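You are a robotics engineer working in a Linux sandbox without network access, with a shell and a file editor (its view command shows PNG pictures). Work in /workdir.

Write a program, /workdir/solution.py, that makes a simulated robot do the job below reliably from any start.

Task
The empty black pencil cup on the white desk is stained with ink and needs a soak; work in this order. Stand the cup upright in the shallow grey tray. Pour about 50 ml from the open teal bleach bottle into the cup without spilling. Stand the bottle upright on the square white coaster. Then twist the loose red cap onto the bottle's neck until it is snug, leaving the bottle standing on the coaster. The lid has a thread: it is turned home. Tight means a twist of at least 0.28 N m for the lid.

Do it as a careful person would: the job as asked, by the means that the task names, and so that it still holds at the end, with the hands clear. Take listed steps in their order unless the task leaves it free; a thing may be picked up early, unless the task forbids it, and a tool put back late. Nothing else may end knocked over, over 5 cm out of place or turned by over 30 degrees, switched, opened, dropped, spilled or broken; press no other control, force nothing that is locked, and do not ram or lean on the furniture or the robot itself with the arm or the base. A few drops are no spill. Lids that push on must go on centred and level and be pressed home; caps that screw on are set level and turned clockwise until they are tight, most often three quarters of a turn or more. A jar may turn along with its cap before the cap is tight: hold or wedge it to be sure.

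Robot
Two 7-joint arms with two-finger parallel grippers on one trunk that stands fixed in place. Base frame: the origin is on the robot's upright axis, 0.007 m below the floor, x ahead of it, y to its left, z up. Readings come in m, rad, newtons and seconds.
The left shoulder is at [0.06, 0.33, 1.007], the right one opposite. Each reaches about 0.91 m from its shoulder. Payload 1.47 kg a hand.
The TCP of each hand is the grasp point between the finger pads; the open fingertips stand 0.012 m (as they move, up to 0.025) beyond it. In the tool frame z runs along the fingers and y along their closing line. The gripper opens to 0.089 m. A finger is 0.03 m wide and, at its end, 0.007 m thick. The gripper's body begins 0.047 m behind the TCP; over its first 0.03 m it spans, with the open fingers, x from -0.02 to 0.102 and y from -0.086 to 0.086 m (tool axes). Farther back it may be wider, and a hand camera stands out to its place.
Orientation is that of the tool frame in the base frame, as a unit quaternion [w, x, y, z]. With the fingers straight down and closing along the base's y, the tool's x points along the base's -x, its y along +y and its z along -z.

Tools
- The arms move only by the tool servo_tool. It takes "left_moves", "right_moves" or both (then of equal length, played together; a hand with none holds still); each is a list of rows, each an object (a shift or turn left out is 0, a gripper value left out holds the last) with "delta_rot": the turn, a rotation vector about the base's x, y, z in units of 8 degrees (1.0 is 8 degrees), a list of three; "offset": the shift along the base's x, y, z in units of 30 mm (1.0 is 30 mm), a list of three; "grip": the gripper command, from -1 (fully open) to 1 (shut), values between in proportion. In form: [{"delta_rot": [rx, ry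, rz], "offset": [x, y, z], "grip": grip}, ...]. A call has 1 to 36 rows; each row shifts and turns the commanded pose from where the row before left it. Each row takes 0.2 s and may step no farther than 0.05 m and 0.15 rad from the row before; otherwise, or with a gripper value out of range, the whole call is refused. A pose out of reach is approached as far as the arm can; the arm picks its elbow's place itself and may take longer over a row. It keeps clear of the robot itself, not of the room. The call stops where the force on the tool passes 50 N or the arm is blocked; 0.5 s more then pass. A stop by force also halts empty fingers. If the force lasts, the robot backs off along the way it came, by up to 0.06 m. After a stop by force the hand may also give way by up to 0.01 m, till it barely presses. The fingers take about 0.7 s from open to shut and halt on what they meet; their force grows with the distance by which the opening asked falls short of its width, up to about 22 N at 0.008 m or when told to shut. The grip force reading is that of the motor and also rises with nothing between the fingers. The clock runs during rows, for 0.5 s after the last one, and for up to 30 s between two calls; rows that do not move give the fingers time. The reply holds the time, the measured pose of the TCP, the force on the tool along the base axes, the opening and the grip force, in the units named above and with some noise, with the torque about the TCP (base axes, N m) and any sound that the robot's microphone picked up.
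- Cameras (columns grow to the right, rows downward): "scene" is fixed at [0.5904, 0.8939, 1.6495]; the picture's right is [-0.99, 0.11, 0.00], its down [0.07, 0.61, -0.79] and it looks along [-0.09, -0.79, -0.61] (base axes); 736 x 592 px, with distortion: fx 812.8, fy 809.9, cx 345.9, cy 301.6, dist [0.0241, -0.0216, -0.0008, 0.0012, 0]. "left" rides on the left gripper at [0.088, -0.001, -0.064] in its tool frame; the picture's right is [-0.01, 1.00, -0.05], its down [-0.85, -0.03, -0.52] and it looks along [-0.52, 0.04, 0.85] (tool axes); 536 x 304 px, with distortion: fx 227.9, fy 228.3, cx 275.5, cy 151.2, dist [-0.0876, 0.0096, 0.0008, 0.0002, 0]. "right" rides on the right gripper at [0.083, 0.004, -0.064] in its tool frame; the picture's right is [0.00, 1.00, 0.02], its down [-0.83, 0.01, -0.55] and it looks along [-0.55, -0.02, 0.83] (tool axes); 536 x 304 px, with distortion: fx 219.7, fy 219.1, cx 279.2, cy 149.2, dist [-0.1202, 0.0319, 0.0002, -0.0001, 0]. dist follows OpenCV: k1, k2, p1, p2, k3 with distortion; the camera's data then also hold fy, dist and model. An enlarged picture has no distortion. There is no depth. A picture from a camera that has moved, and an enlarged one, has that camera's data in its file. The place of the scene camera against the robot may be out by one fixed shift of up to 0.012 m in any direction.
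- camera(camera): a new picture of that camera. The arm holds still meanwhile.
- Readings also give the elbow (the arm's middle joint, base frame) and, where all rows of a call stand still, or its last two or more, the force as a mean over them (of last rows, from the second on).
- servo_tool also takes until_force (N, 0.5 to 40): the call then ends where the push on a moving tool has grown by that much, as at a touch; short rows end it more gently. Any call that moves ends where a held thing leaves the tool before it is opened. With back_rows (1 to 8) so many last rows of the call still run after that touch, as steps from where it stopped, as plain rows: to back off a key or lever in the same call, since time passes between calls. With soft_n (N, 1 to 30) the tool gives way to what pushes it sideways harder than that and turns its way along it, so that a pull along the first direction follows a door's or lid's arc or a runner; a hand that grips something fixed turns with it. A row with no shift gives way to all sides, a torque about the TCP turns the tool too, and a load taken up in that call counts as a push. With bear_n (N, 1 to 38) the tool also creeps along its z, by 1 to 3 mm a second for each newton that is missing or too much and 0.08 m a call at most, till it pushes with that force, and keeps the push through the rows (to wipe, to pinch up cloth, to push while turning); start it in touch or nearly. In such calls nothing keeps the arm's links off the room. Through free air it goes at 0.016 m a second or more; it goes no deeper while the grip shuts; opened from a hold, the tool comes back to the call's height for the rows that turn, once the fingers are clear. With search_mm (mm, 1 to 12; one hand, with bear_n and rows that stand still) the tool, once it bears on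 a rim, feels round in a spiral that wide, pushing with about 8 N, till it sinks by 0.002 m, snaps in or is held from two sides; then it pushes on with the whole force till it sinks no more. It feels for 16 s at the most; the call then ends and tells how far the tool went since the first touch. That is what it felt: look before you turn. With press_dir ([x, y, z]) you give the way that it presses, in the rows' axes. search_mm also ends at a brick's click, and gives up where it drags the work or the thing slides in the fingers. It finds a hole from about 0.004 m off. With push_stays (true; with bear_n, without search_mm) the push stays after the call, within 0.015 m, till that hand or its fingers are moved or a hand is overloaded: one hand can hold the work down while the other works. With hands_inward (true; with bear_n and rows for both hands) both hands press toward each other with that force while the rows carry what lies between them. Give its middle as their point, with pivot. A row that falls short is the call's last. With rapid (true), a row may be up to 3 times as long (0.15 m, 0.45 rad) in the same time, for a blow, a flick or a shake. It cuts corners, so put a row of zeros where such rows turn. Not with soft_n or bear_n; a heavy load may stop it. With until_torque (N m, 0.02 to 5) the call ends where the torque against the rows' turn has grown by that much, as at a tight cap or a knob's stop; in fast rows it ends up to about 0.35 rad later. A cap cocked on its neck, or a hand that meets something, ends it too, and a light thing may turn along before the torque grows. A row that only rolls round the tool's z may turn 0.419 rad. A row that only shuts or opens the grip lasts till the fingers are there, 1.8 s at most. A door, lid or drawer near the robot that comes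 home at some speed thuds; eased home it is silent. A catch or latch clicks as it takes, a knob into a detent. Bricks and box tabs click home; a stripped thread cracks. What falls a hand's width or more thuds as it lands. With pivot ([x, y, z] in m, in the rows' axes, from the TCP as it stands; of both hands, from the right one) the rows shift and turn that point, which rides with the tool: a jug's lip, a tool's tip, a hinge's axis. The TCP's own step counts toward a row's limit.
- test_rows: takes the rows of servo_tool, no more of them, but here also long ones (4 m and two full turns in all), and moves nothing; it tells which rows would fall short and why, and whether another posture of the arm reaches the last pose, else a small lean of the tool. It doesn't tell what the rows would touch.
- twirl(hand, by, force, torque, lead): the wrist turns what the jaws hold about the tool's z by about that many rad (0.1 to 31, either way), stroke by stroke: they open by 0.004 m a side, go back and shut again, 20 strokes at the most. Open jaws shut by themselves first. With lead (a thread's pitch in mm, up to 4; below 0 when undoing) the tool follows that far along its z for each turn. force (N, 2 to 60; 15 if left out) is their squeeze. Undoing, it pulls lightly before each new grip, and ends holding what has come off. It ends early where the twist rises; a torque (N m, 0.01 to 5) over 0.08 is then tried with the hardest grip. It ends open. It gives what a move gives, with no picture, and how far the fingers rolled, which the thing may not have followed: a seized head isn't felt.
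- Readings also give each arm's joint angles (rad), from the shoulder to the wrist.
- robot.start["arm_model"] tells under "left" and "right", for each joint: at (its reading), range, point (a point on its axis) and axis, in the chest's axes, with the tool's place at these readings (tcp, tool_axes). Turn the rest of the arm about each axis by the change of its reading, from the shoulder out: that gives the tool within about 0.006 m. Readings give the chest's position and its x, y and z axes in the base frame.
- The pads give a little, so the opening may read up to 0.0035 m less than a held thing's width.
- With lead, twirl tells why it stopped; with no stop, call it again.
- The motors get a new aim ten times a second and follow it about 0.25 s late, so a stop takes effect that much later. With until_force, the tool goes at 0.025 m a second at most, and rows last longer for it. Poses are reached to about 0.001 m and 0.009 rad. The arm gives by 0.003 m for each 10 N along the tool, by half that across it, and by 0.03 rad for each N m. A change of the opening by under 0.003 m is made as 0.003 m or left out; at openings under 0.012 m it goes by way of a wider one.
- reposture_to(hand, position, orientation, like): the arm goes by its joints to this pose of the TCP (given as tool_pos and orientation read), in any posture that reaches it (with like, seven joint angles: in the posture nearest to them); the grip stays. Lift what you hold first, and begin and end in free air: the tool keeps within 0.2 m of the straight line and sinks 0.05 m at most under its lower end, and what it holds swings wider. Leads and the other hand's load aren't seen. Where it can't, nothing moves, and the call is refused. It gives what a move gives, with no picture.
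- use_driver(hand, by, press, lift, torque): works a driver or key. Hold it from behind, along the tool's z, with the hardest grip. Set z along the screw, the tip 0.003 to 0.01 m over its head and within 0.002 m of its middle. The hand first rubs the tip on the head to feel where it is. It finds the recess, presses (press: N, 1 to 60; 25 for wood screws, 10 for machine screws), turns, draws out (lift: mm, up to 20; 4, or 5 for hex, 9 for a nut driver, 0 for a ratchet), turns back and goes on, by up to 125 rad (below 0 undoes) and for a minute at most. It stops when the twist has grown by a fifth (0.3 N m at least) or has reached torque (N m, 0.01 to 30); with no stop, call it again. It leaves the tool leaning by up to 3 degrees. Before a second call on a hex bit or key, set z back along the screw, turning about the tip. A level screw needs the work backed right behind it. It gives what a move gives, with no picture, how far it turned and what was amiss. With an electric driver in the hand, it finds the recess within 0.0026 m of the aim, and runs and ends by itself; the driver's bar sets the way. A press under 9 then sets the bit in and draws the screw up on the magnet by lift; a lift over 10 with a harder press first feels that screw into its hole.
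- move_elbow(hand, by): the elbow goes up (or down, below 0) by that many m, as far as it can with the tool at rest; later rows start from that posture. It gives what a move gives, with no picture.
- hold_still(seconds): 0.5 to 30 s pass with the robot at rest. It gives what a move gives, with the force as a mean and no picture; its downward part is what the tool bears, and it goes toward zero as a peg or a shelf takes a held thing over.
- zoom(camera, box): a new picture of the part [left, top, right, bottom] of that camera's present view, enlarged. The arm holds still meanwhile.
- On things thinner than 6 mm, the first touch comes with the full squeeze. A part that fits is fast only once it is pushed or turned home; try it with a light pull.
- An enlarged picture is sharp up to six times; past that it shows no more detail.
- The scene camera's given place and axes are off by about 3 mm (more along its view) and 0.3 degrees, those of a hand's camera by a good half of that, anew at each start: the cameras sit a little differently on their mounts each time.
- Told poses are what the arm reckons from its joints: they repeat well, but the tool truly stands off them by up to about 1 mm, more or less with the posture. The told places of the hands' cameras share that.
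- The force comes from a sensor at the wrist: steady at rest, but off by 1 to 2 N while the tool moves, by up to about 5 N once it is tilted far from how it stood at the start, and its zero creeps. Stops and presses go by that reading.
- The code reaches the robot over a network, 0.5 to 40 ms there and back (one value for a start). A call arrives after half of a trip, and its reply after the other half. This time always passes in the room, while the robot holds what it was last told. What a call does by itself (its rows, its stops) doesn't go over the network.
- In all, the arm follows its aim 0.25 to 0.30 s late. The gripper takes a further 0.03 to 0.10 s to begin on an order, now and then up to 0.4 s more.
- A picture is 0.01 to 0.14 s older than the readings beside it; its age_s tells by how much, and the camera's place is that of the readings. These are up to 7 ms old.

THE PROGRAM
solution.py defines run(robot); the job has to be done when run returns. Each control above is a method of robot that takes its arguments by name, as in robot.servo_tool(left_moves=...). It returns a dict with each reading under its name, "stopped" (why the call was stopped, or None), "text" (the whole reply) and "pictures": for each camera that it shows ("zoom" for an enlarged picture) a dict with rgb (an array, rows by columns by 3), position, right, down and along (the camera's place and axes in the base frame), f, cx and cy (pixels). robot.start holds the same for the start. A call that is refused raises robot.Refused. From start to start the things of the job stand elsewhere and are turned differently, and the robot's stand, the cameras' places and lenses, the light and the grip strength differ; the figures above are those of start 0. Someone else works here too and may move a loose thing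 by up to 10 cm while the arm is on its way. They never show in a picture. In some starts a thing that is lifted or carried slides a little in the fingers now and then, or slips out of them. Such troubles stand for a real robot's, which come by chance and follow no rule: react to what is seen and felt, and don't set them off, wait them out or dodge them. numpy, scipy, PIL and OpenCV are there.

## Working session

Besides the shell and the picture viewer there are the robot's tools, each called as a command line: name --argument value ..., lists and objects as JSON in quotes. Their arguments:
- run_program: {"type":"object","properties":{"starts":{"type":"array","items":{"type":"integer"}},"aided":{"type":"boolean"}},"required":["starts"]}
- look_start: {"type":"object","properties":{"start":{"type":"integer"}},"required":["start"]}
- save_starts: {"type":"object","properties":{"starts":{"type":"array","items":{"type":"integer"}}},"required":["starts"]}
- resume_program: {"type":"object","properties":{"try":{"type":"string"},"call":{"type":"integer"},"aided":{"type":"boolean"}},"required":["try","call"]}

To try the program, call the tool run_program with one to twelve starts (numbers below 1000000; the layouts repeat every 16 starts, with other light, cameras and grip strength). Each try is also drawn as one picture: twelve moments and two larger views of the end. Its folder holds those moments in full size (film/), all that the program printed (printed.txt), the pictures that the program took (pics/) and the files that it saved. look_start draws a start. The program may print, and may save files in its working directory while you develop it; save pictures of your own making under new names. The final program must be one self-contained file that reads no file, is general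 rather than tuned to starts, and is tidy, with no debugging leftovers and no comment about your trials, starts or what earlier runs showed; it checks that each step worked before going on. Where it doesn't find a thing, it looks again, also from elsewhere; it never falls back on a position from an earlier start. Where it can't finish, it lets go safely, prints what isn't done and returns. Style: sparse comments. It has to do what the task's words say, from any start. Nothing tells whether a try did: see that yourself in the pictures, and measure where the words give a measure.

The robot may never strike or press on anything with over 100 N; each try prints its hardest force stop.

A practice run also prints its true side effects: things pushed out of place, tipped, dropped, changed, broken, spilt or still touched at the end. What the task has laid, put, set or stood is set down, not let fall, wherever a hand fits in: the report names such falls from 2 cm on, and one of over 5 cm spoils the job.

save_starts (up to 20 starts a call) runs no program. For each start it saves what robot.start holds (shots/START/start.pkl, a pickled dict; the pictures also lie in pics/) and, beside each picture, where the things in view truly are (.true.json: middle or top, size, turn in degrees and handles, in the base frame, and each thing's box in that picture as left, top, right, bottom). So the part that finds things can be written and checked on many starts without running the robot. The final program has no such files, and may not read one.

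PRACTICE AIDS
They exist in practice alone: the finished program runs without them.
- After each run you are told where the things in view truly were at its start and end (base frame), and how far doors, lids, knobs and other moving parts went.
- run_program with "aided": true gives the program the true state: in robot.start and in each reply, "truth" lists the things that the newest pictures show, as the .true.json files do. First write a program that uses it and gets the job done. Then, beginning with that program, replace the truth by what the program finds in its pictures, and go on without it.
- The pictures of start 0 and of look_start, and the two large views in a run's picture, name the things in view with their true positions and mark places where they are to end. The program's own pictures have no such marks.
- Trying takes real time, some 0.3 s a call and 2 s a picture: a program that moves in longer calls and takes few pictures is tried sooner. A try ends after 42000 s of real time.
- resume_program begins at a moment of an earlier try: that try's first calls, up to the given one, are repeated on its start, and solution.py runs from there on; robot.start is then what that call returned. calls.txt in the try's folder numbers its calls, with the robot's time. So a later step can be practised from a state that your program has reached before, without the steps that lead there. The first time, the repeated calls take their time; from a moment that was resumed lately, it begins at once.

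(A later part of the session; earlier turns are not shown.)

```bash
cd /workdir/dev; cat p3_view.py
```

```text
class View:
    def __init__(self, picture, offset=(0, 0, 0), least_white=1.0):
        self.rgb = np.asarray(picture["rgb"])
        self.white = max(float(np.percentile(self.rgb.min(2), 92)), least_white)
        axes = np.array([picture["right"], picture["down"], picture["along"]], float).T
        self.pose = Pose(picture["position"], Rotation.from_matrix(axes).as_matrix()) @ Pose(offset)
        self.focal = np.array([picture["f"], picture.get("fy") or picture["f"]], float)
        self.centre = np.array([picture["cx"], picture["cy"]], float)
        self.dist = np.zeros(5) if picture.get("dist") is None else picture["dist"]
        self.size = np.array(self.rgb.shape[1::-1])

    def project(self, points):
        x, y, z = np.moveaxis((np.asarray(points) - self.pose.p) @ self.pose.axes, -1, 0)
        x, y = x / np.maximum(z, 1e-3), y / np.maximum(z, 1e-3)
        k1, k2, p1, p2, k3 = self.dist
        r2 = np.minimum(x * x + y * y, 3.0)
        radial = 1 + r2 * (k1 + r2 * (k2 + r2 * k3))
        bent = [x * radial + 2 * p1 * x * y + p2 * (r2 + 2 * x * x), y * radial + 2 * p2 * x * y + p1 * (r2 + 2 * y * y)]
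        return np.stack(bent, -1) * self.focal + self.centre

    def shows(self, pixels):
        return np.all((pixels >= 1) & (pixels < self.size - 2), -1)

    def scale(self, point):
        """Pixels per metre at point."""
        return self.focal[0] / max((point - self.pose.p) @ self.pose.axes[:, 2], 0.03)

    def tones(self):
        """Logarithms of red, green and blue, relative to the picture's white."""
        smooth = cv2.GaussianBlur(self.rgb.astype(np.float32), (0, 0), 0.8)
        return np.moveaxis(np.log(smooth / self.white + 0.05), -1, 0)


def sample(image, pixels):
    return map_coordinates(image, [pixels[..., 1], pixels[..., 0]], order=1, mode="nearest")


def ramp(value, low, high):
    return np.clip((value - low) / (high - low), 0, 1)


# Each colour test gives how well the pixels match, and an image that falls by about 1 across the outline.
def teal(tones, scale):
    r, g, b = tones
    match = ramp(g - r, 0.1, 0.28) * ramp(b - g, 0.4, 0.2) * ramp(b - r, -0.1, 0.1)
    return match, 6 * (np.minimum(np.exp(g), 0.45) - np.exp(r))


def red(tones, scale):
    r, g, b = tones
    return ramp(r - g, 0.25, 0.55) * ramp(g - b, 0.6, 0.35), 4 * np.exp(r) - 10 * np.exp(g)


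def black(tones, scale):
    r, g, b = tones
    tint = np.max([g - 1.5 * r + 0.5 * b, g - b, r - g - 0.5], 0)
    return ramp(g, -0.55, -0.85) * ramp(tint, 0.5, 0.3), -7 * np.exp(g / 2)


def grey(tones, scale):
    level = tones.mean(0)
    return ramp(np.ptp(tones, axis=0), 0.45, 0.28) * ramp(level, -1.4, -1.0), -6 * level


def white(tones, scale):
    level = tones.mean(0)
    window = np.ones((2 * max(2, round(0.006 * scale)) + 1,) * 2, np.uint8)
    shadow_line = cv2.morphologyEx(level, cv2.MORPH_BLACKHAT, window)
    plain = ramp(np.ptp(tones, axis=0), 0.5, 0.35) * ramp(level, -1.1, -0.8)
    return plain * ramp(cv2.blur(shadow_line, window.shape), 0.06, 0.03), -16 * shadow_line * cv2.erode(plain, window)


class Shape:
    """A stack of superellipses, each given as (height, half length, half width, exponent)."""

    def __init__(self, name, colour, sections, period=None, tolerance=0.0007):
        self.name, self.colour, self.period, self.tolerance = name, colour, period, tolerance
        self.sections = z, a, b, power = np.array(sections, float).T[:, :, None]
        angle = (np.arange(72) + 0.5) * math.pi / 36
        cos, sin = np.cos(angle), np.sin(angle)
        radius = (abs(cos) ** power + abs(sin) ** power) ** (-1 / power)
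        points = np.stack([a * radius * cos, b * radius * sin, z + 0 * cos], -1)
        normals = unit(np.cross(np.roll(points, -1, 1) - np.roll(points, 1, 1), np.gradient(points, axis=0)))
        lid = np.tile(UP, (1, len(angle), 1))
        first = 0 if z.min() == 0 else 1
        self.points = np.concatenate([points[:1], points, points[-1:]])[first:]
        self.normals = np.concatenate([-lid, normals, lid])[first:]
        self.middle = UP * (z.min() + z.max()) / 2

    def blocks(self, eye, rays):
        z, a, b, power = self.sections
        x, y = eye[:2, None, None] + rays.T[:2, None] * (z - eye[2]) / (rays[:, 2] + 1e-12)
        return np.any(np.minimum(abs(x) / a, 1) ** power + np.minimum(abs(y) / b, 1) ** power < 1, 0)

    def outline(self, pose, eye, count):
        """Evenly spread silhouette points and their normals, in the shape's frame."""
        eye = pose.inverse()(eye)
        grid = np.dstack([self.points, self.normals, np.sum((self.points - eye) * self.normals, -1)])
        found = []
        for one, other in ((grid[:-1], grid[1:]), (grid, np.roll(grid, 1, 1))):
            flips = one[..., 6] * other[..., 6] < 0
            one, other = one[flips], other[flips]
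            found.append(one + (other - one) * one[:, 6:] / (one[:, 6:] - other[:, 6:]))
        found = np.concatenate(found)
        found = found[~self.blocks(eye, found[:, :3] + 0.002 * unit(found[:, 3:6]) - eye)]
        rays, gap, chosen = unit(found[:, :3] - eye), np.full(len(found), np.inf), []
        for _ in range(min(count, len(found))):
            chosen.append(gap.argmax())
            gap = np.minimum(gap, np.linalg.norm(rays - rays[chosen[-1]], axis=1))
        return found[chosen, :3], unit(found[chosen, 3:6])


def prism(length, width, height, power):
    return [(z, length / 2, width / 2, power) for z in np.linspace(0, height, 2 + int(height / 0.003))]


def cylinder(radius, height):
    return prism(2 * radius, 2 * radius, height, 2)


def bottle_sections(lowest):
    z = np.linspace(lowest, 0.2427, 60)
    girth = np.interp(z, (0, 0.006, 0.159, 0.169, 0.2275), (0.8, 1, 1, 0.935, 0))
    return np.column_stack([z, 0.0147 + 0.029 * girth, 0.0147 + 0.02 * girth, 2 + 0.59 * girth])


CUP = Shape("cup", black, [(0, 0.04, 0.04, 2)] + cylinder(CUP_RADIUS, CUP_HEIGHT)[1:])
RIM = Shape("cup", black, cylinder(CUP_RADIUS, CUP_HEIGHT - 0.0008)[-2:], tolerance=0.00025)
CAP = Shape("cap", red, cylinder(CAP_RADIUS, CAP_HEIGHT - 0.002) + [(CAP_HEIGHT, 0.016, 0.016, 2)])
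TRAY = Shape("tray", grey, prism(*TRAY_SIZE, 30), math.pi, tolerance=0.0012)
COASTER = Shape("coaster", white, prism(*COASTER_SIZE, 30), math.pi / 2)
BOTTLE = Shape("bottle", teal, bottle_sections(0), math.pi, tolerance=0.0009)
NECK = Shape("neck", teal, bottle_sections(0.195))
FINGER = Shape("finger", black, [(z, 0.015, 0.0035, 30) for z in np.linspace(-0.005, 0.009, 24)], tolerance=0.0004)


def find_edges(view, images, shape, pose, reach):
    """Outline points, the edge pixel found for each, its outward direction per metre and its strength."""
    match, image = images
    points, normals = shape.outline(pose, view.pose.p, 120)
    pixels = view.project(pose(points))
    tangents = np.cross(pose(points) - view.pose.p, normals @ pose.axes.T)
    outward = unit(view.project(pose(points) + 1e-3 * tangents) - pixels)[:, ::-1] * (1, -1)
    scale = view.scale(pose(shape.middle))
    span, half = max(2, round(reach * scale)), int(np.clip(round(0.001 * scale), 1, 3))
    steps = np.arange(-span - half - 1, span + half + 2)
    spots = pixels[:, None] + steps[:, None] * outward[:, None]
    profile = sample(image, spots)
    fall = (profile[:, :-2 * half] - profile[:, 2 * half:]) * view.shows(spots[:, half:-half])
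    before, here, after = fall[:, :-2], fall[:, 1:-1], fall[:, 2:]
    steps = steps[half + 1:-half - 1]
    peaks = np.tanh(here) * (here >= before) * (here > after) * (1 - 0.5 * (steps / span) ** 2)
    best = np.arange(len(points)), peaks.argmax(1)
    fraction = 0.5 * (after[best] - before[best]) / np.maximum(2 * here[best] - before[best] - after[best], 1e-6)
    edges = pixels + (steps[best[1]] + np.clip(fraction, -1, 1))[:, None] * outward
    within = np.max([sample(match, edges - depth * scale * outward) for depth in (0.003, 0.008)], 0)
    keep = view.shows(pixels)
    strength = ramp(peaks[best], 0.1, 0.35) * within * min(1.0, 1.5 * keep.sum() / max(len(keep), 1))
    return points[keep], edges[keep], outward[keep] / scale, strength[keep]


def fit(views, shape, pose, freedom, reach):
    """Match the outline to the views; freedom lists the allowed (shift, turn) motions at their likely size.

    Returns the pose and the share of the outline that was found.
    """
    start, pivot = pose, pose(shape.middle)
    images = [shape.colour(view.tones(), view.scale(pivot)) for view in views]
    grain = max(shape.tolerance, 0.8 / min(view.scale(pivot) for view in views))

    def posed(amounts):
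        motion = amounts[:-1] @ np.array(freedom)
        return Pose(pivot + motion[:3], turn(motion[3:])) @ start.moved(-pivot)

    def misses(amounts):
        pose, swell = posed(amounts), 0.0005 * amounts[-1]
        return np.concatenate([np.sum((view.project(pose(points)) - edges) * outward, 1) + swell
                               for view, (points, edges, outward, _) in zip(views, found)])

    amounts, basis = np.zeros(len(freedom) + 1), np.eye(len(freedom) + 1)
    for span in np.maximum(reach * 0.7 ** np.arange(8), 3.5 * grain):
        found = [find_edges(*each, shape, posed(amounts), span) for each in zip(views, images)]
        strength = np.concatenate([each[3] for each in found])
        if strength.sum() < 8:
            return start, 0.0
        miss = misses(amounts)
        slope = np.array([misses(amounts + 0.01 * nudge) - miss for nudge in basis]) / 0.01
        for narrowing in (1, 1.5, 2, 2.5):
            weight = strength / (1 + (narrowing * miss / span) ** 2) ** 2 / (3 * grain) ** 2
            step = np.linalg.solve(slope * weight @ slope.T + basis, slope * weight @ miss + amounts)
            amounts, miss = amounts - step, miss - step @ slope
    return posed(amounts), float(np.mean(strength * (abs(miss) < 1.5 * grain)))


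def shifts(size, *axes):
    return [np.r_[size * np.asarray(axis), 0, 0, 0] for axis in axes]


def turns(size, *axes):
    return [np.r_[0, 0, 0, size * np.asarray(axis)] for axis in axes]


ON_DESK = shifts(0.03, (1, 0, 0), (0, 1, 0)) + turns(0.5, UP) + shifts(0.003, UP)


def candidates(view, shape, centre, radius):
    """The likeliest upright poses on the level of centre, best first."""
    match, image = shape.colour(view.tones(), view.scale(centre + shape.middle))
    step = 0.0025 if shape is COASTER else 0.005
    block = np.mgrid[-0.025:0.0249:step, -0.025:0.0249:step, :1].reshape(3, -1).T
    yaws = np.arange(0, shape.period, rad(30 if shape is BOTTLE else 5)) if shape.period else [0.0]
    found = []
    for cell in centre + np.mgrid[-radius:radius + 0.025:0.05, -radius:radius + 0.025:0.05, :1].reshape(3, -1).T:
        if not (0.48 < cell[0] < 0.95 and view.shows(view.project(cell + shape.middle))):
            continue
        best = 0.0, None
        for yaw in yaws:
            pose = Pose(cell, turn(UP * yaw))
            points, normals = shape.outline(pose, view.pose.p, 32)
            if len(points) < 32:
                break
            spots = pose([points - 0.8 * step * normals, points + 0.6 * step * normals, points - 0.009 * normals])
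            pixels = view.project(spots)
            slide = np.stack([view.project(spots + 0.01 * axis) - pixels for axis in np.eye(3)], -2) / 0.01
            u, v = np.moveaxis(np.clip(pixels[..., None, :] + block @ slide + 0.5, 0, view.size - 1).astype(int), -1, 0)
            score = np.clip(image[v[0], u[0]] - image[v[1], u[1]], -1, 1).mean(0) * match[v[2], u[2]].mean(0)
            if score.max() > best[0]:
                best = score.max(), pose.moved(block[score.argmax()])
        if best[0] > 0.1 and best[1](shape.points)[..., 0].min() > NEAREST:
            found.append(best)
    return sorted(found, key=lambda each: -each[0])[:4]


def cup_wall(view, cup, angles):
    """Heights, and the tones seen at each along the far inner wall; heights below zero show the floor."""
    heights = np.arange(-0.025, 0.035, 0.0002)
    around = azimuth(cup.p - view.pose.p) + np.radians(np.arange(*angles))
    wall = np.broadcast_arrays(CUP_BORE * np.cos(around), CUP_BORE * np.sin(around), heights[:, None] + CUP_FLOOR)
    pixels = view.project(cup.p + np.stack(wall, -1))
    return heights, np.stack([sample(tone, pixels) for tone in view.tones()], -1)


def floor_shine(heights, tones, share=10):
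    return np.percentile(tones[heights < -0.003].mean(-1), share)


def liquid_volume(heights, tones):
    """Millilitres, from the edge where the liquid's even surface ends; None where there is no such edge."""
    surface = np.median(tones[heights < 0], (0, 1))
    even = ramp(np.linalg.norm(tones - surface, axis=-1), 0.7, 0.3).mean(1)
    if even[abs(heights - 0.001) < 0.001].mean() < 0.5:
        return PUDDLE_ML
    even_below = np.convolve(even, np.ones(25) / 25)[:len(even) - 8]
    edge = np.tanh(np.linalg.norm(tones[8:] - tones[:-8], axis=-1) / 0.3).mean(1)
    score = edge * even_below * (heights[4:-4] > 0)
    depth = heights[4 + score.argmax()]
    return max(PUDDLE_ML, depth * math.pi * CUP_BORE ** 2 * 1e6) if score.max() > 0.4 else None


def room_around(view, centre):
    """A function that tells how far points over the desk are from the things round centre."""
    offsets = np.moveaxis(np.mgrid[-0.15:0.15:0.002, -0.15:0.15:0.002, :1][..., 0], 0, -1)
    r, g, b = (sample(tone, view.project(centre + offsets)) for tone in view.tones())
    taken = (np.ptp([r, g, b], axis=0) > 0.45) | (g < -1.0)
    taken = binary_opening(taken & (np.linalg.norm(offsets, axis=-1) > CAP_RADIUS + 0.008), iterations=2)
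    tall = binary_propagation(binary_opening(taken & (b - g > 0.25), iterations=5), mask=taken)
    low_gap, tall_gap = (0.002 * (distance_transform_edt(~mask) - distance_transform_edt(mask)).T for mask in (taken, tall))

    def room(points):
        cells, height = (points - centre + 0.15)[:, :2] / 0.002, points[:, 2] - centre[2]
        return np.minimum(sample(low_gap, cells) + 2 * np.maximum(height - 0.045, 0),
                          sample(tall_gap, cells) + np.maximum(height - 0.115, 0))

    return room


class Eye:
    """A hand's camera, its told place corrected by where it sees its own open fingers."""

    def __init__(self, arm):
        self.arm = arm
        views = [View(arm.robot.start["pictures"][arm.name]) for _ in range(3)]
        self.lens = views.pop()
        for view, side in zip(views, (-1, 1)):
            view.pose = view.pose.moved((side * (arm.opening + 0.007) / 2 + 0.0007) * arm.pose.axes[:, 1])
        fingers, share = fit(views, FINGER, arm.pose, shifts(0.005, *np.eye(3)), 0.005)
        self.offset = (arm.pose.p - fingers.p) @ self.lens.pose.axes * (share > 0.4)
        self.mount = arm.pose.inverse() @ self.lens.pose

    def shoot(self, control, key, **options):
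        return View(control(camera=self.arm.name, **options)["pictures"][key], self.offset, 0.9 * self.lens.white)

    def view(self):
        return self.shoot(self.arm.robot.camera, self.arm.name)

    def close_up(self, shape, pose, margin):
        self.lens.pose = self.arm.pose @ self.mount
        pixels = self.lens.project(pose(shape.points + margin * shape.normals)).reshape(-1, 2)
        box = np.clip([pixels.min(0), pixels.max(0)], 0, self.lens.size).astype(int)
        if min(box[1] - box[0]) < 16:
            return self.view()
        return self.shoot(self.arm.robot.zoom, "zoom", box=box.ravel().tolist())

    def measure(self, shape, pose, freedom, reach=0.012):
        view = self.close_up(shape, pose, reach + 0.004)
        return max((fit([view], shape, pose, freedom, reach / part) for part in (1, 2, 4)), key=lambda each: each[1])

    def locate(self, shape, centre, radius, expected=None, least=0.4):
        """The pose of a thing that stands on the level of centre, or None."""
        best, share = self.measure(shape, expected, ON_DESK) if expected else (None, 0.0)
        if share < 0.55:
            view = self.view()
            rough = [(score, *fit([view], shape, pose, ON_DESK, 0.008))
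                     for score, pose in candidates(view, shape, centre, radius)]
            for _, pose, _ in sorted(rough, key=lambda each: -each[0] * each[2])[:2]:
                if share < 0.7:
                    best, share = max((best, share), self.measure(shape, pose, ON_DESK, 0.008), key=lambda each: each[1])
        return Pose([*best.p[:2], centre[2]], best.axes) if share >= least else None
```

```bash
cd /workdir/dev; cat p5_job.py
```

```text
RIGHT_POSTURE = (0.0, 0.0, 0.0, 1.8, 0.0, 1.3, 0.0)
CUP_POSTURE = (-0.9, 0.7, 1.3, 2.3, -2.0, 0.9, -1.2)
BOTTLE_POSTURE = (0.3, 0.3, 0.5, 2.2, -2.2, 1.06, -0.7)
CUP_HEADING = rad(12)
CUP_LOOKOUT = Pose((0.5, 0.26, 1.15), tool_frame(CUP_HEADING, rad(38), math.pi))
CUP_CARRY, BOTTLE_CARRY = 0.035, 0.025
CAP_OPENING = 0.052
HAND_CORNERS = np.array([(x, side * y, z) for side in (-1, 1) for xs, y, z in (
    ((-0.015, 0.015), 0.033, 0.021), ((-0.015, 0.015), 0.039, -0.015), ((-0.018, 0.018), 0.055, -0.03),
    ((-0.02, 0.02), 0.074, -0.05), ((-0.022, 0.037), 0.05, -0.047), ((-0.056, 0.111), 0.025, -0.07)) for x in xs])


def cup_grasp(cup):
    """Pinch the cup's left wall with a low hand, to pass under the lamp."""
    axes = tool_frame(CUP_HEADING, rad(58), math.pi)
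    corner = cup.p + flat(CUP_HEADING + math.pi / 2) * 0.039 + flat(CUP_HEADING) * 0.01 + UP * (CUP_HEIGHT - 0.019)
    return Pose(corner - axes @ (0.015, 0, 0.025), axes)


def cap_grasp(cap, heading, lean):
    tips = cap.p + UP * (0.006 + 0.015 * math.sin(lean)) + flat(heading) * 0.003
    return Pose(tips, tool_frame(heading, lean)).backed(0.023)


def in_fingers(tool):
    """The ways in which a held thing can move between the pads."""
    x, y, z = tool.axes.T
    return shifts(0.02, x, z) + shifts(0.004, y) + turns(0.2, y) + turns(0.06, x, z)


class Job:
    def __init__(self, robot):
        self.robot = robot
        self.left, self.right = Arm(robot, "left"), Arm(robot, "right")
        self.desk = 0.75
        self.places = {}
        self.rest = self.flow_tilt = self.dry = None
        self.poured = 0.0
        self.unseen_doses = 0
        self.cap_seated = False

    def watch(self, target, aside=0.0):
        target = np.array([target[0], target[1] - aside, self.desk])
        heading = azimuth(target - self.right.shoulder) / 2
        self.right.go(self.right.viewpoint(target, self.desk + 0.5, heading, 0.0))

    def look(self, eye, shape, lift=0.0, everywhere=False):
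        last = self.places.get(shape)
        if everywhere or not last:
            place = eye.locate(shape, np.array([0.68, eye.arm.pose.p[1], self.desk + lift]), 0.4)
        else:
            last = last.moved(UP * (self.desk + lift - last.p[2]))
            place = eye.locate(shape, last.p, 0.15, last)
        if place:
            self.places[shape] = place
        return place

    def find(self, shape, lift=0.0):
        """Look from where the right hand is, then from other places along the desk."""
        place = self.look(self.right.eye, shape, lift)
        for y in (-0.15, -0.38, 0.05):
            if not place:
                self.watch((0.68, y))
                place = self.look(self.right.eye, shape, lift, everywhere=True)
        if not place:
            raise Setback(f"the {shape.name} is not to be seen standing on the desk")
        return place

    def confirm(self, eye, shape, lift=0.0):
        before, place = self.places[shape], self.look(eye, shape, lift)
        if not place or apart(place.p, before.p) > 0.013:
            raise Setback(f"the {shape.name} is no longer where it was")
        return place

    def check_load(self, arm, eye):
        """Measure how the held thing now sits in the fingers."""
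        shape = arm.held
        if not arm.holds(shape):
            raise Setback(f"the {shape.name} left the fingers")
        guess = arm.pose @ arm.load
        view = eye.close_up(shape, guess, 0.025)
        pose, share = max((fit([view], shape, guess, in_fingers(arm.pose), reach) for reach in (0.006, 0.013, 0.028)),
                          key=lambda each: each[1])
        if share < 0.3:
            raise Setback(f"the {shape.name} cannot be made out in the fingers")
        arm.load = arm.pose.inverse() @ pose
        self.places[shape] = Pose(pose.p, turn(UP * pose.yaw))

    def approach(self, arm, eye, shape, grasp_at, stops):
        """Close in by stages, looking at each whether the thing is still there."""
        arm.release_width = arm.opening
        too_deep = (arm.pose.p - grasp_at(self.places[shape]).backed(stops[0]).p) @ arm.pose.axes[:, 2]
        if too_deep > 0.01:
            arm.go(arm.pose.backed(too_deep))
        for distance in stops:
            arm.way_out = stops[0] - distance
            arm.go(grasp_at(self.places[shape]).backed(distance))
            self.confirm(eye, shape)
        grasp = grasp_at(self.places[shape])
        arm.way_out = stops[0]
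        arm.go(grasp.backed(stops[-1] - 0.005))
        if arm.feel(grasp, 5):
            if np.linalg.norm(arm.pose.p - grasp.p) > 0.004:
                raise Setback(f"the hand met something on its way to the {shape.name}")
            arm.go(arm.pose.backed(0.004))
        return self.confirm(eye, shape)

    def survey(self):
        """Find the desk's height from two views of the bottle."""
        self.right.adopt(RIGHT_POSTURE, Pose((0.55, -0.12, 1.16), tool_frame(rad(10), rad(32))))
        self.watch(self.find(BOTTLE).p)
        bottle = self.find(BOTTLE)
        views = [self.right.eye.close_up(BOTTLE, bottle, 0.02)]
        self.watch(bottle.p, aside=0.2)
        views.append(self.right.eye.close_up(BOTTLE, bottle, 0.025))
        bottle, share = fit(views, BOTTLE, bottle, ON_DESK + shifts(0.03, UP), 0.02)
        if share < 0.5:
            raise Setback("two views of the bottle disagree")
        self.desk, self.places[BOTTLE] = bottle.p[2], bottle

    def take_cup(self):
        left = self.left
        self.watch(self.places[BOTTLE].p)
        tray = self.find(TRAY)
        left.adopt(CUP_POSTURE, CUP_LOOKOUT)
        if not self.look(left.eye, CUP):
            self.find(CUP)
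        self.watch(tray.p, aside=0.18)
        left.grip(0.022)
        cup = self.approach(left, left.eye, CUP, cup_grasp, (0.12, 0.055))
        left.grasp(CUP, cup, (0.0012, 0.014))
        # The lamp leaves little headroom, so the cup rises while it comes forward.
        gap = np.linalg.norm(np.maximum(abs(tray.inverse()(cup.p)) - np.divide(TRAY_SIZE, 2), 0)) - CUP_RADIUS
        run_up = np.clip(gap - 0.01, 0, 0.06)
        left.go(left.pose.moved(UP * (0.04 - run_up / 2)), left.pose.moved(UP * 0.04 - flat(0.1) * run_up), step=0.012)

    def place_cup(self):
        left = self.left
        if not left.holds(CUP):
            self.take_cup()
        for _ in range(4):
            self.check_load(left, left.eye)
            goal = left.bearing(self.find(TRAY).p + UP * TRAY_FLOOR, left.taken_at.axes)
            if apart(goal.p, left.pose.p) < 0.006:
                break
            above = goal.moved(UP * (CUP_CARRY - TRAY_FLOOR))
            left.go(left.pose.moved(UP * max(0.0, above.p[2] - left.pose.p[2])), above, step=0.02)
        else:
            raise Setback("the cup does not come to rest over the tray")
        left.set_down(goal)
        self.desk = (left.pose @ left.load).p[2] - TRAY_FLOOR - 0.0015
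        left.way_out = 0.09
        left.withdraw()
        left.go(CUP_LOOKOUT.moved((0, 0.07, 0)))
        along, across, _ = self.find(TRAY).inverse()(self.find(CUP, TRAY_FLOOR).p)
        if abs(along) > 0.045 or abs(across) > 0.014:
            raise Setback("the cup is not in the middle of the tray")

    def side_heading(self, place):
        return azimuth(place - self.left.shoulder) + rad(25)

    def swivel_needed(self, bottle):
        return wrap(self.side_heading(bottle.p) - bottle.yaw, math.pi)

    def bottle_grasp(self, bottle):
        swivel = self.swivel_needed(bottle)
        if not rad(-24) < swivel < rad(18):
            raise Setback("the bottle's wide side faces the hand")
        heading = self.side_heading(bottle.p) - np.clip(swivel, rad(-16), rad(10))
        return Pose(bottle.p + UP * BOTTLE_GRIP_HEIGHT, tool_frame(heading, math.pi / 2, math.pi)).backed(0.002)

    def face_bottle(self):
        """Swivel the bottle by its neck until the left hand can span it."""
        right = self.right
        for _ in range(3):
            self.watch(self.places[BOTTLE].p)
            bottle = self.find(BOTTLE)
            swivel = self.swivel_needed(bottle)
            if right.held or rad(-14) < swivel < rad(9):
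                return
            axes = tool_frame(azimuth(bottle.p - right.shoulder) - swivel / 2, rad(18))
            right.grip(0.07)
            self.approach(right, right.eye, BOTTLE, lambda place: Pose(place.p + UP * 0.255, axes), (0.05,))
            right.grasp(NECK, bottle, (0.024, 0.038))
            right.go(Pose(right.pose.p, turn(UP * swivel) @ axes))
            self.places[BOTTLE] = Pose(bottle.p, turn(UP * swivel) @ bottle.axes)
            right.withdraw()

    def take_bottle(self):
        left = self.left
        self.face_bottle()
        if left.posture is not BOTTLE_POSTURE:
            left.adopt(BOTTLE_POSTURE, Pose((0.52, 0.26, 1.14), tool_frame(rad(10), math.pi / 2, math.pi)))
            left.go(self.bottle_grasp(self.places[BOTTLE]).backed(0.15).moved((0, 0.1, 0.06)))
        left.grip(0.089)
        self.confirm(self.right.eye, BOTTLE)
        bottle = self.approach(left, self.right.eye, BOTTLE, self.bottle_grasp, (0.13, 0.072))
        empty = left.weigh()
        left.grasp(BOTTLE, bottle, (0.055, 0.078))
        left.go(left.pose.moved(UP * BOTTLE_CARRY), step=0.007)
        if self.flow_tilt is None:
            # A fuller bottle starts to run sooner; begin a few degrees short of that.
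            self.flow_tilt = rad(93.5 - 2.3 * np.clip(left.weigh() - empty, 2.5, 10))
        cup = self.places[CUP].p
        self.rest = np.array([(bottle.p[0] + cup[0]) / 2, cup[1] - 0.17, self.desk])

    def pour_pose(self, tilt):
        """The mouth swings from the resting place to just over the cup, the bottle's foot clear of the desk."""
        heading = self.side_heading(self.rest)
        across = flat(heading + math.pi / 2)
        axes = turn(-flat(heading) * tilt) @ tool_frame(heading, math.pi / 2, math.pi)
        cos, sin = math.cos(tilt), math.sin(tilt)
        mouth = self.places[CUP].p - across * (0.012 + NECK_RADIUS * cos)
        mouth += (self.rest - mouth) * max(0.0, 1 - tilt / rad(50)) ** 1.5
        mouth[2] = self.desk + max(TRAY_FLOOR + CUP_HEIGHT + 0.012 + 0.045 * cos + NECK_RADIUS * sin,
                                   BOTTLE_CARRY + MOUTH_HEIGHT * cos + 0.045 * sin,
                                   BOTTLE_CARRY + (MOUTH_HEIGHT - BOTTLE_GRIP_HEIGHT) * cos + 0.095 * sin)
        return Pose(mouth - axes @ self.left.load(UP * MOUTH_HEIGHT), axes)

    def tip(self, tilt, pace=rad(5)):
        x, y, _ = self.left.pose.axes[2]
        now = math.atan2(abs(y), -x)
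        tilts = np.linspace(now, tilt, 2 + int(abs(tilt - now) / pace))[1:]
        self.left.go(*map(self.pour_pose, tilts), step=0.03 if len(tilts) > 1 else 0.015)

    def aim_neck(self, view):
        left = self.left
        guess = left.pose @ left.load
        pose, share = fit([view], NECK, guess, in_fingers(left.pose)[:2], 0.018)
        if share > 0.4 and np.linalg.norm(pose.p - guess.p) > 0.004:
            left.load = left.pose.inverse() @ pose

    def pooled(self, wall):
        return floor_shine(*wall) > self.dry + 1.25

    def inspect_cup(self):
        """Look into the cup at a slant, and return its exact pose in that view."""
        right = self.right
        target = self.places[CUP].p + UP * 0.05
        right.go(right.viewpoint(target, self.desk + 0.47, azimuth(target - right.shoulder), rad(24)))
        cup = self.confirm(right.eye, CUP, TRAY_FLOOR)
        view = right.eye.close_up(RIM, cup, 0.008)
        cup, share = fit([view], RIM, cup, ON_DESK[:2], 0.006)
        if share < 0.35:
            raise Setback("the cup's rim cannot be made out")
        wall = cup_wall(view, cup, (-20, 40))
        self.dry = self.dry or floor_shine(*wall)
        self.poured = (liquid_volume(*wall) or self.poured) if self.pooled(wall) else 0.0
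        return cup

    def trickle(self, cup, goal):
        """Tip in small steps until the level in the cup reaches goal, or the bottle is a whole dose lighter."""
        left, eye = self.left, self.right.eye
        wet, weights = self.poured > 0, []
        tilt, rate = self.flow_tilt, 1.0
        self.tip(tilt, rad(1.5))
        aim = self.pour_pose(tilt)
        while tilt < rad(104):
            tilt += rad(0.7 if not wet else 0.25 if rate < 1.5 else 0.03)
            # The joints stick over such short steps, so each counts from the last aim, not from the reading.
            since, last_aim, aim = left.clock, aim, self.pour_pose(tilt)
            left.go(aim, step=0.005, start=last_aim)
            self.flow_tilt = max(self.flow_tilt, tilt - rad(0.5))
            weights.append(left.weigh())
            view = eye.close_up(RIM, cup, 0.016)
            rim, share = fit([view], RIM, cup, ON_DESK[:2], 0.006)
            if share < 0.25 or apart(rim.p, cup.p) > 0.002:
                raise Setback("the cup has moved")
            wall = cup_wall(view, cup, (5, 45))
            wet = wet or floor_shine(*wall, 60) > self.dry + 0.5
            if self.pooled(wall) or self.poured > 2 * PUDDLE_ML:
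                if self.poured < PUDDLE_ML:
                    self.poured, rate = PUDDLE_ML, 3.0
                # The stream ruffles the surface; a reading that no flow could explain is passed over.
                lapse = left.clock - since
                flow = ((liquid_volume(*wall) or math.inf) - self.poured) / lapse
                flow = flow if -2 < flow < 10 else rate
                self.poured, rate = self.poured + flow * lapse, max(1.0, (rate + flow) / 2)
                wait = (goal - self.poured) / rate - 0.2
                if wait < 1.5:
                    return time.sleep(max(wait, 0))
            elif len(weights) > 5 and (np.mean(weights[:-3]) - np.mean(weights[-3:])) * ML_PER_NEWTON > DOSE_ML:
                self.unseen_doses += 1
                return None
            self.aim_neck(view)
        raise Setback("too little runs from the bottle")

    def pour(self):
        left = self.left
        if not left.holds(BOTTLE):
            self.take_bottle()
        self.watch(self.places[BOTTLE].p, aside=0.15)
        self.check_load(left, self.right.eye)
        for _ in range(6):
            cup = self.inspect_cup()
            if self.poured > DOSE_ML - 4:
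                return
            if self.unseen_doses > 1:
                raise Setback("the bottle gets lighter, but nothing shows in the cup")
            self.tip(0)
            try:
                self.tip(self.flow_tilt - rad(14))
                self.check_load(left, self.right.eye)
                self.trickle(cup, 0.72 * DOSE_ML + 0.3 * self.poured)
            finally:
                self.tip(0)
        raise Setback("the cup holds too little")

    def take_cap(self):
        right = self.right
        self.watch((0.7, self.rest[1]), aside=0.2)
        self.watch(self.find(CAP).p, aside=0.02)
        cap = self.find(CAP)
        room = room_around(right.eye.close_up(CAP, cap, 0.11), cap.p)

        def merit(choice):
            grasp = cap_grasp(cap, *choice)
            gap = min(room(grasp.backed(distance)(HAND_CORNERS)).min() for distance in (0, 0.02, 0.04))
            return min(gap, 0.015) - 0.004 * abs(choice[0] - rad(20)) - 0.008 * abs(choice[1] - rad(22))

        choices = [(rad(heading), rad(lean)) for heading in range(-20, 61, 10) for lean in (14, 22, 30, 38)]
        for choice in sorted(choices, key=merit, reverse=True):
            grasp = cap_grasp(cap, *choice).moved((0.015, 0, 0))
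            if all(right.solve(grasp.backed(distance), RIGHT_POSTURE) is not None for distance in (0, 0.14)):
                break
        else:
            raise Setback("the cap is out of reach")
        right.grip(CAP_OPENING)
        cap = self.approach(right, right.eye, CAP, lambda place: cap_grasp(place, *choice), (0.14, 0.045))
        right.grasp(CAP, cap, (0.026, 0.04))
        right.go(right.pose.moved(UP * 0.008), right.pose.backed(0.14), step=0.015)
        right.way_out = 0.0

    def stand_bottle(self):
        """The cap is fetched first: the right forearm passes low over the coaster on the way to it."""
        left, right = self.left, self.right
        if not left.holds(BOTTLE):
            self.take_bottle()
        if not right.holds(CAP):
            self.tip(0)
            self.take_cap()
        self.watch(self.rest, aside=0.17)
        coaster = self.find(COASTER)
        self.check_load(left, right.eye)
        spot = coaster.p + UP * COASTER_SIZE[2]
        axes = tool_frame(self.side_heading(spot), math.pi / 2, math.pi)
        foot = (left.pose @ left.load).p
        route = (foot[:2], (min(foot[0], spot[0]), spot[1]), spot[:2])
        left.go(*(left.bearing(np.array([x, y, spot[2] + 0.018]), axes) for x, y in route), step=0.015)
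        self.watch(spot, aside=0.16)
        self.check_load(left, right.eye)
        self.check_coaster()
        left.go(left.bearing(spot + UP * 0.012, axes))
        left.set_down(left.bearing(spot, axes))
        left.release()
        self.check_coaster()
        if apart(self.find(BOTTLE, COASTER_SIZE[2]).p, spot) > 0.014:
            raise Setback("the bottle is not in the middle of the coaster")

    def check_coaster(self):
        """The bottle hides much of the coaster: see a part of it in its place, or at least none elsewhere."""
        coaster, eye = self.places[COASTER], self.right.eye
        place, share = eye.measure(COASTER, coaster, ON_DESK)
        if share < 0.3:
            place = eye.locate(COASTER, coaster.p, 0.15) or coaster
        if apart(place.p, coaster.p) > 0.012:
            self.places[COASTER] = place
            raise Setback("the coaster is no longer where it was")

    def seat_cap(self):
        left, right = self.left, self.right
        bottle = self.places[BOTTLE]
        heading = azimuth(bottle.p - right.shoulder)
        axes = turn(UP * (heading - right.taken_at.yaw)) @ right.taken_at.axes
        right.go(right.bearing(bottle(UP * (MOUTH_HEIGHT + 0.03)) - flat(heading) * 0.06, axes))
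        bottle = self.confirm(right.eye, BOTTLE, COASTER_SIZE[2])
        mouth = np.array([*bottle.p[:2], self.desk + COASTER_SIZE[2] + MOUTH_HEIGHT])
        for height in (0.022, 0.01):
            self.check_load(right, right.eye)
            right.go(right.bearing(mouth + UP * height, axes), step=0.015)
        above = right.pose
        right.feel(above.moved(-UP * 0.042), 4)
        if above.p[2] - right.pose.p[2] < 0.024:
            right.servo([{}] * 3, bear_n=6, search_mm=6, press_dir=[0, 0, -1])
        if not 0.024 < above.p[2] - right.pose.p[2] < 0.041:
            right.go(above.moved(UP * 0.02), step=0.01)
            raise Setback("the cap did not go onto the neck")
        self.places[CAP] = Pose((right.pose @ right.load).p)
        self.cap_seated = True
        right.release_width, right.way_out = 0.06, 0.045
        right.release()

    def sight_cap(self):
        freedom = shifts(0.01, *np.eye(3)) + turns(0.1, *np.eye(3)[:2])
        cap, share = self.right.eye.measure(CAP, self.places[CAP], freedom)
        if share < 0.35:
            raise Setback("the cap cannot be made out on the neck")
        self.places[CAP] = Pose(cap(CAP.middle) - CAP.middle)
        return cap

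    def close_bottle(self):
        left, right = self.left, self.right
        if not self.cap_seated and not right.holds(CAP):
            left.withdraw()
            self.stand_bottle()
        if not left.holds(BOTTLE):
            left.grasp(BOTTLE, self.places[BOTTLE], (0.055, 0.078))
        if not self.cap_seated:
            self.seat_cap()
        axes = tool_frame(azimuth(self.places[CAP].p - right.shoulder), 0)
        right.go(Pose(self.places[CAP].p + UP * 0.029, axes))
        self.sight_cap()
        right.go(Pose(self.places[CAP].p + UP * 0.029, axes))
        for _ in range(5):
            reply = right.read(self.robot.twirl(hand="right", by=7, force=20, torque=CAP_TORQUE, lead=3.5))
            if "torque asked" in (reply["stopped"] or "") and reply["fingers rolled"] < 0.2:
                break
        else:
            raise Setback("the cap does not come tight")
        self.sight_cap()
        right.way_out = 0.045

    def clear_hands(self):
        self.right.withdraw()
        self.left.withdraw()
        self.watch(self.places[BOTTLE].p)
        if apart(self.find(BOTTLE, COASTER_SIZE[2]).p, self.places[COASTER].p) > 0.02:
            raise Setback("the bottle has not stayed in the middle of the coaster")

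    def recover(self):
        """Draw back each hand that holds nothing it should keep."""
        for arm in (self.right, self.left):
            arm.read(self.robot.hold_still(seconds=0.5))
            if not any(map(arm.holds, (CUP, BOTTLE, CAP))):
                arm.held = None
                arm.withdraw()

    def let_go(self, arm):
        """Put what the hand holds back where it was taken, and draw back."""
        if arm.held and arm.holds(arm.held):
            if np.linalg.norm(arm.pose.p - arm.taken_at.p) > 0.005:
                arm.go(arm.taken_at.backed(0.14) if arm.held is CAP else arm.taken_at.moved(UP * 0.025), step=0.02)
                arm.feel(arm.taken_at.moved(-UP * 0.01), 3.5)
            arm.way_out = 0.09
        arm.withdraw()

    def attempt(self, action, *arguments):
        try:
            action(*arguments)
        except (Setback, self.robot.Refused) as trouble:
            print(f"Setback: {trouble}.")
            return False
        return True


def run(robot):
    job = Job(robot)
    steps = [(job.survey, "find the desk"), (job.place_cup, "stand the cup in the tray"),
             (job.pour, "pour 50 ml into the cup"), (job.stand_bottle, "stand the bottle on the coaster"),
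             (job.close_bottle, "twist the cap tight"), (job.clear_hands, "leave the bottle standing on the coaster")]
    for index, (step, _) in enumerate(steps):
        for _ in range(5):
            if job.attempt(step):
                break
            job.attempt(job.recover)
        else:
            for arm in (job.right, job.left):
                job.attempt(job.let_go, arm)
            print("Not done: " + "; ".join(name for _, name in steps[index:]) + ".")
            return
    print(f"Done; the cup holds about {job.poured:.0f} ml.")
```

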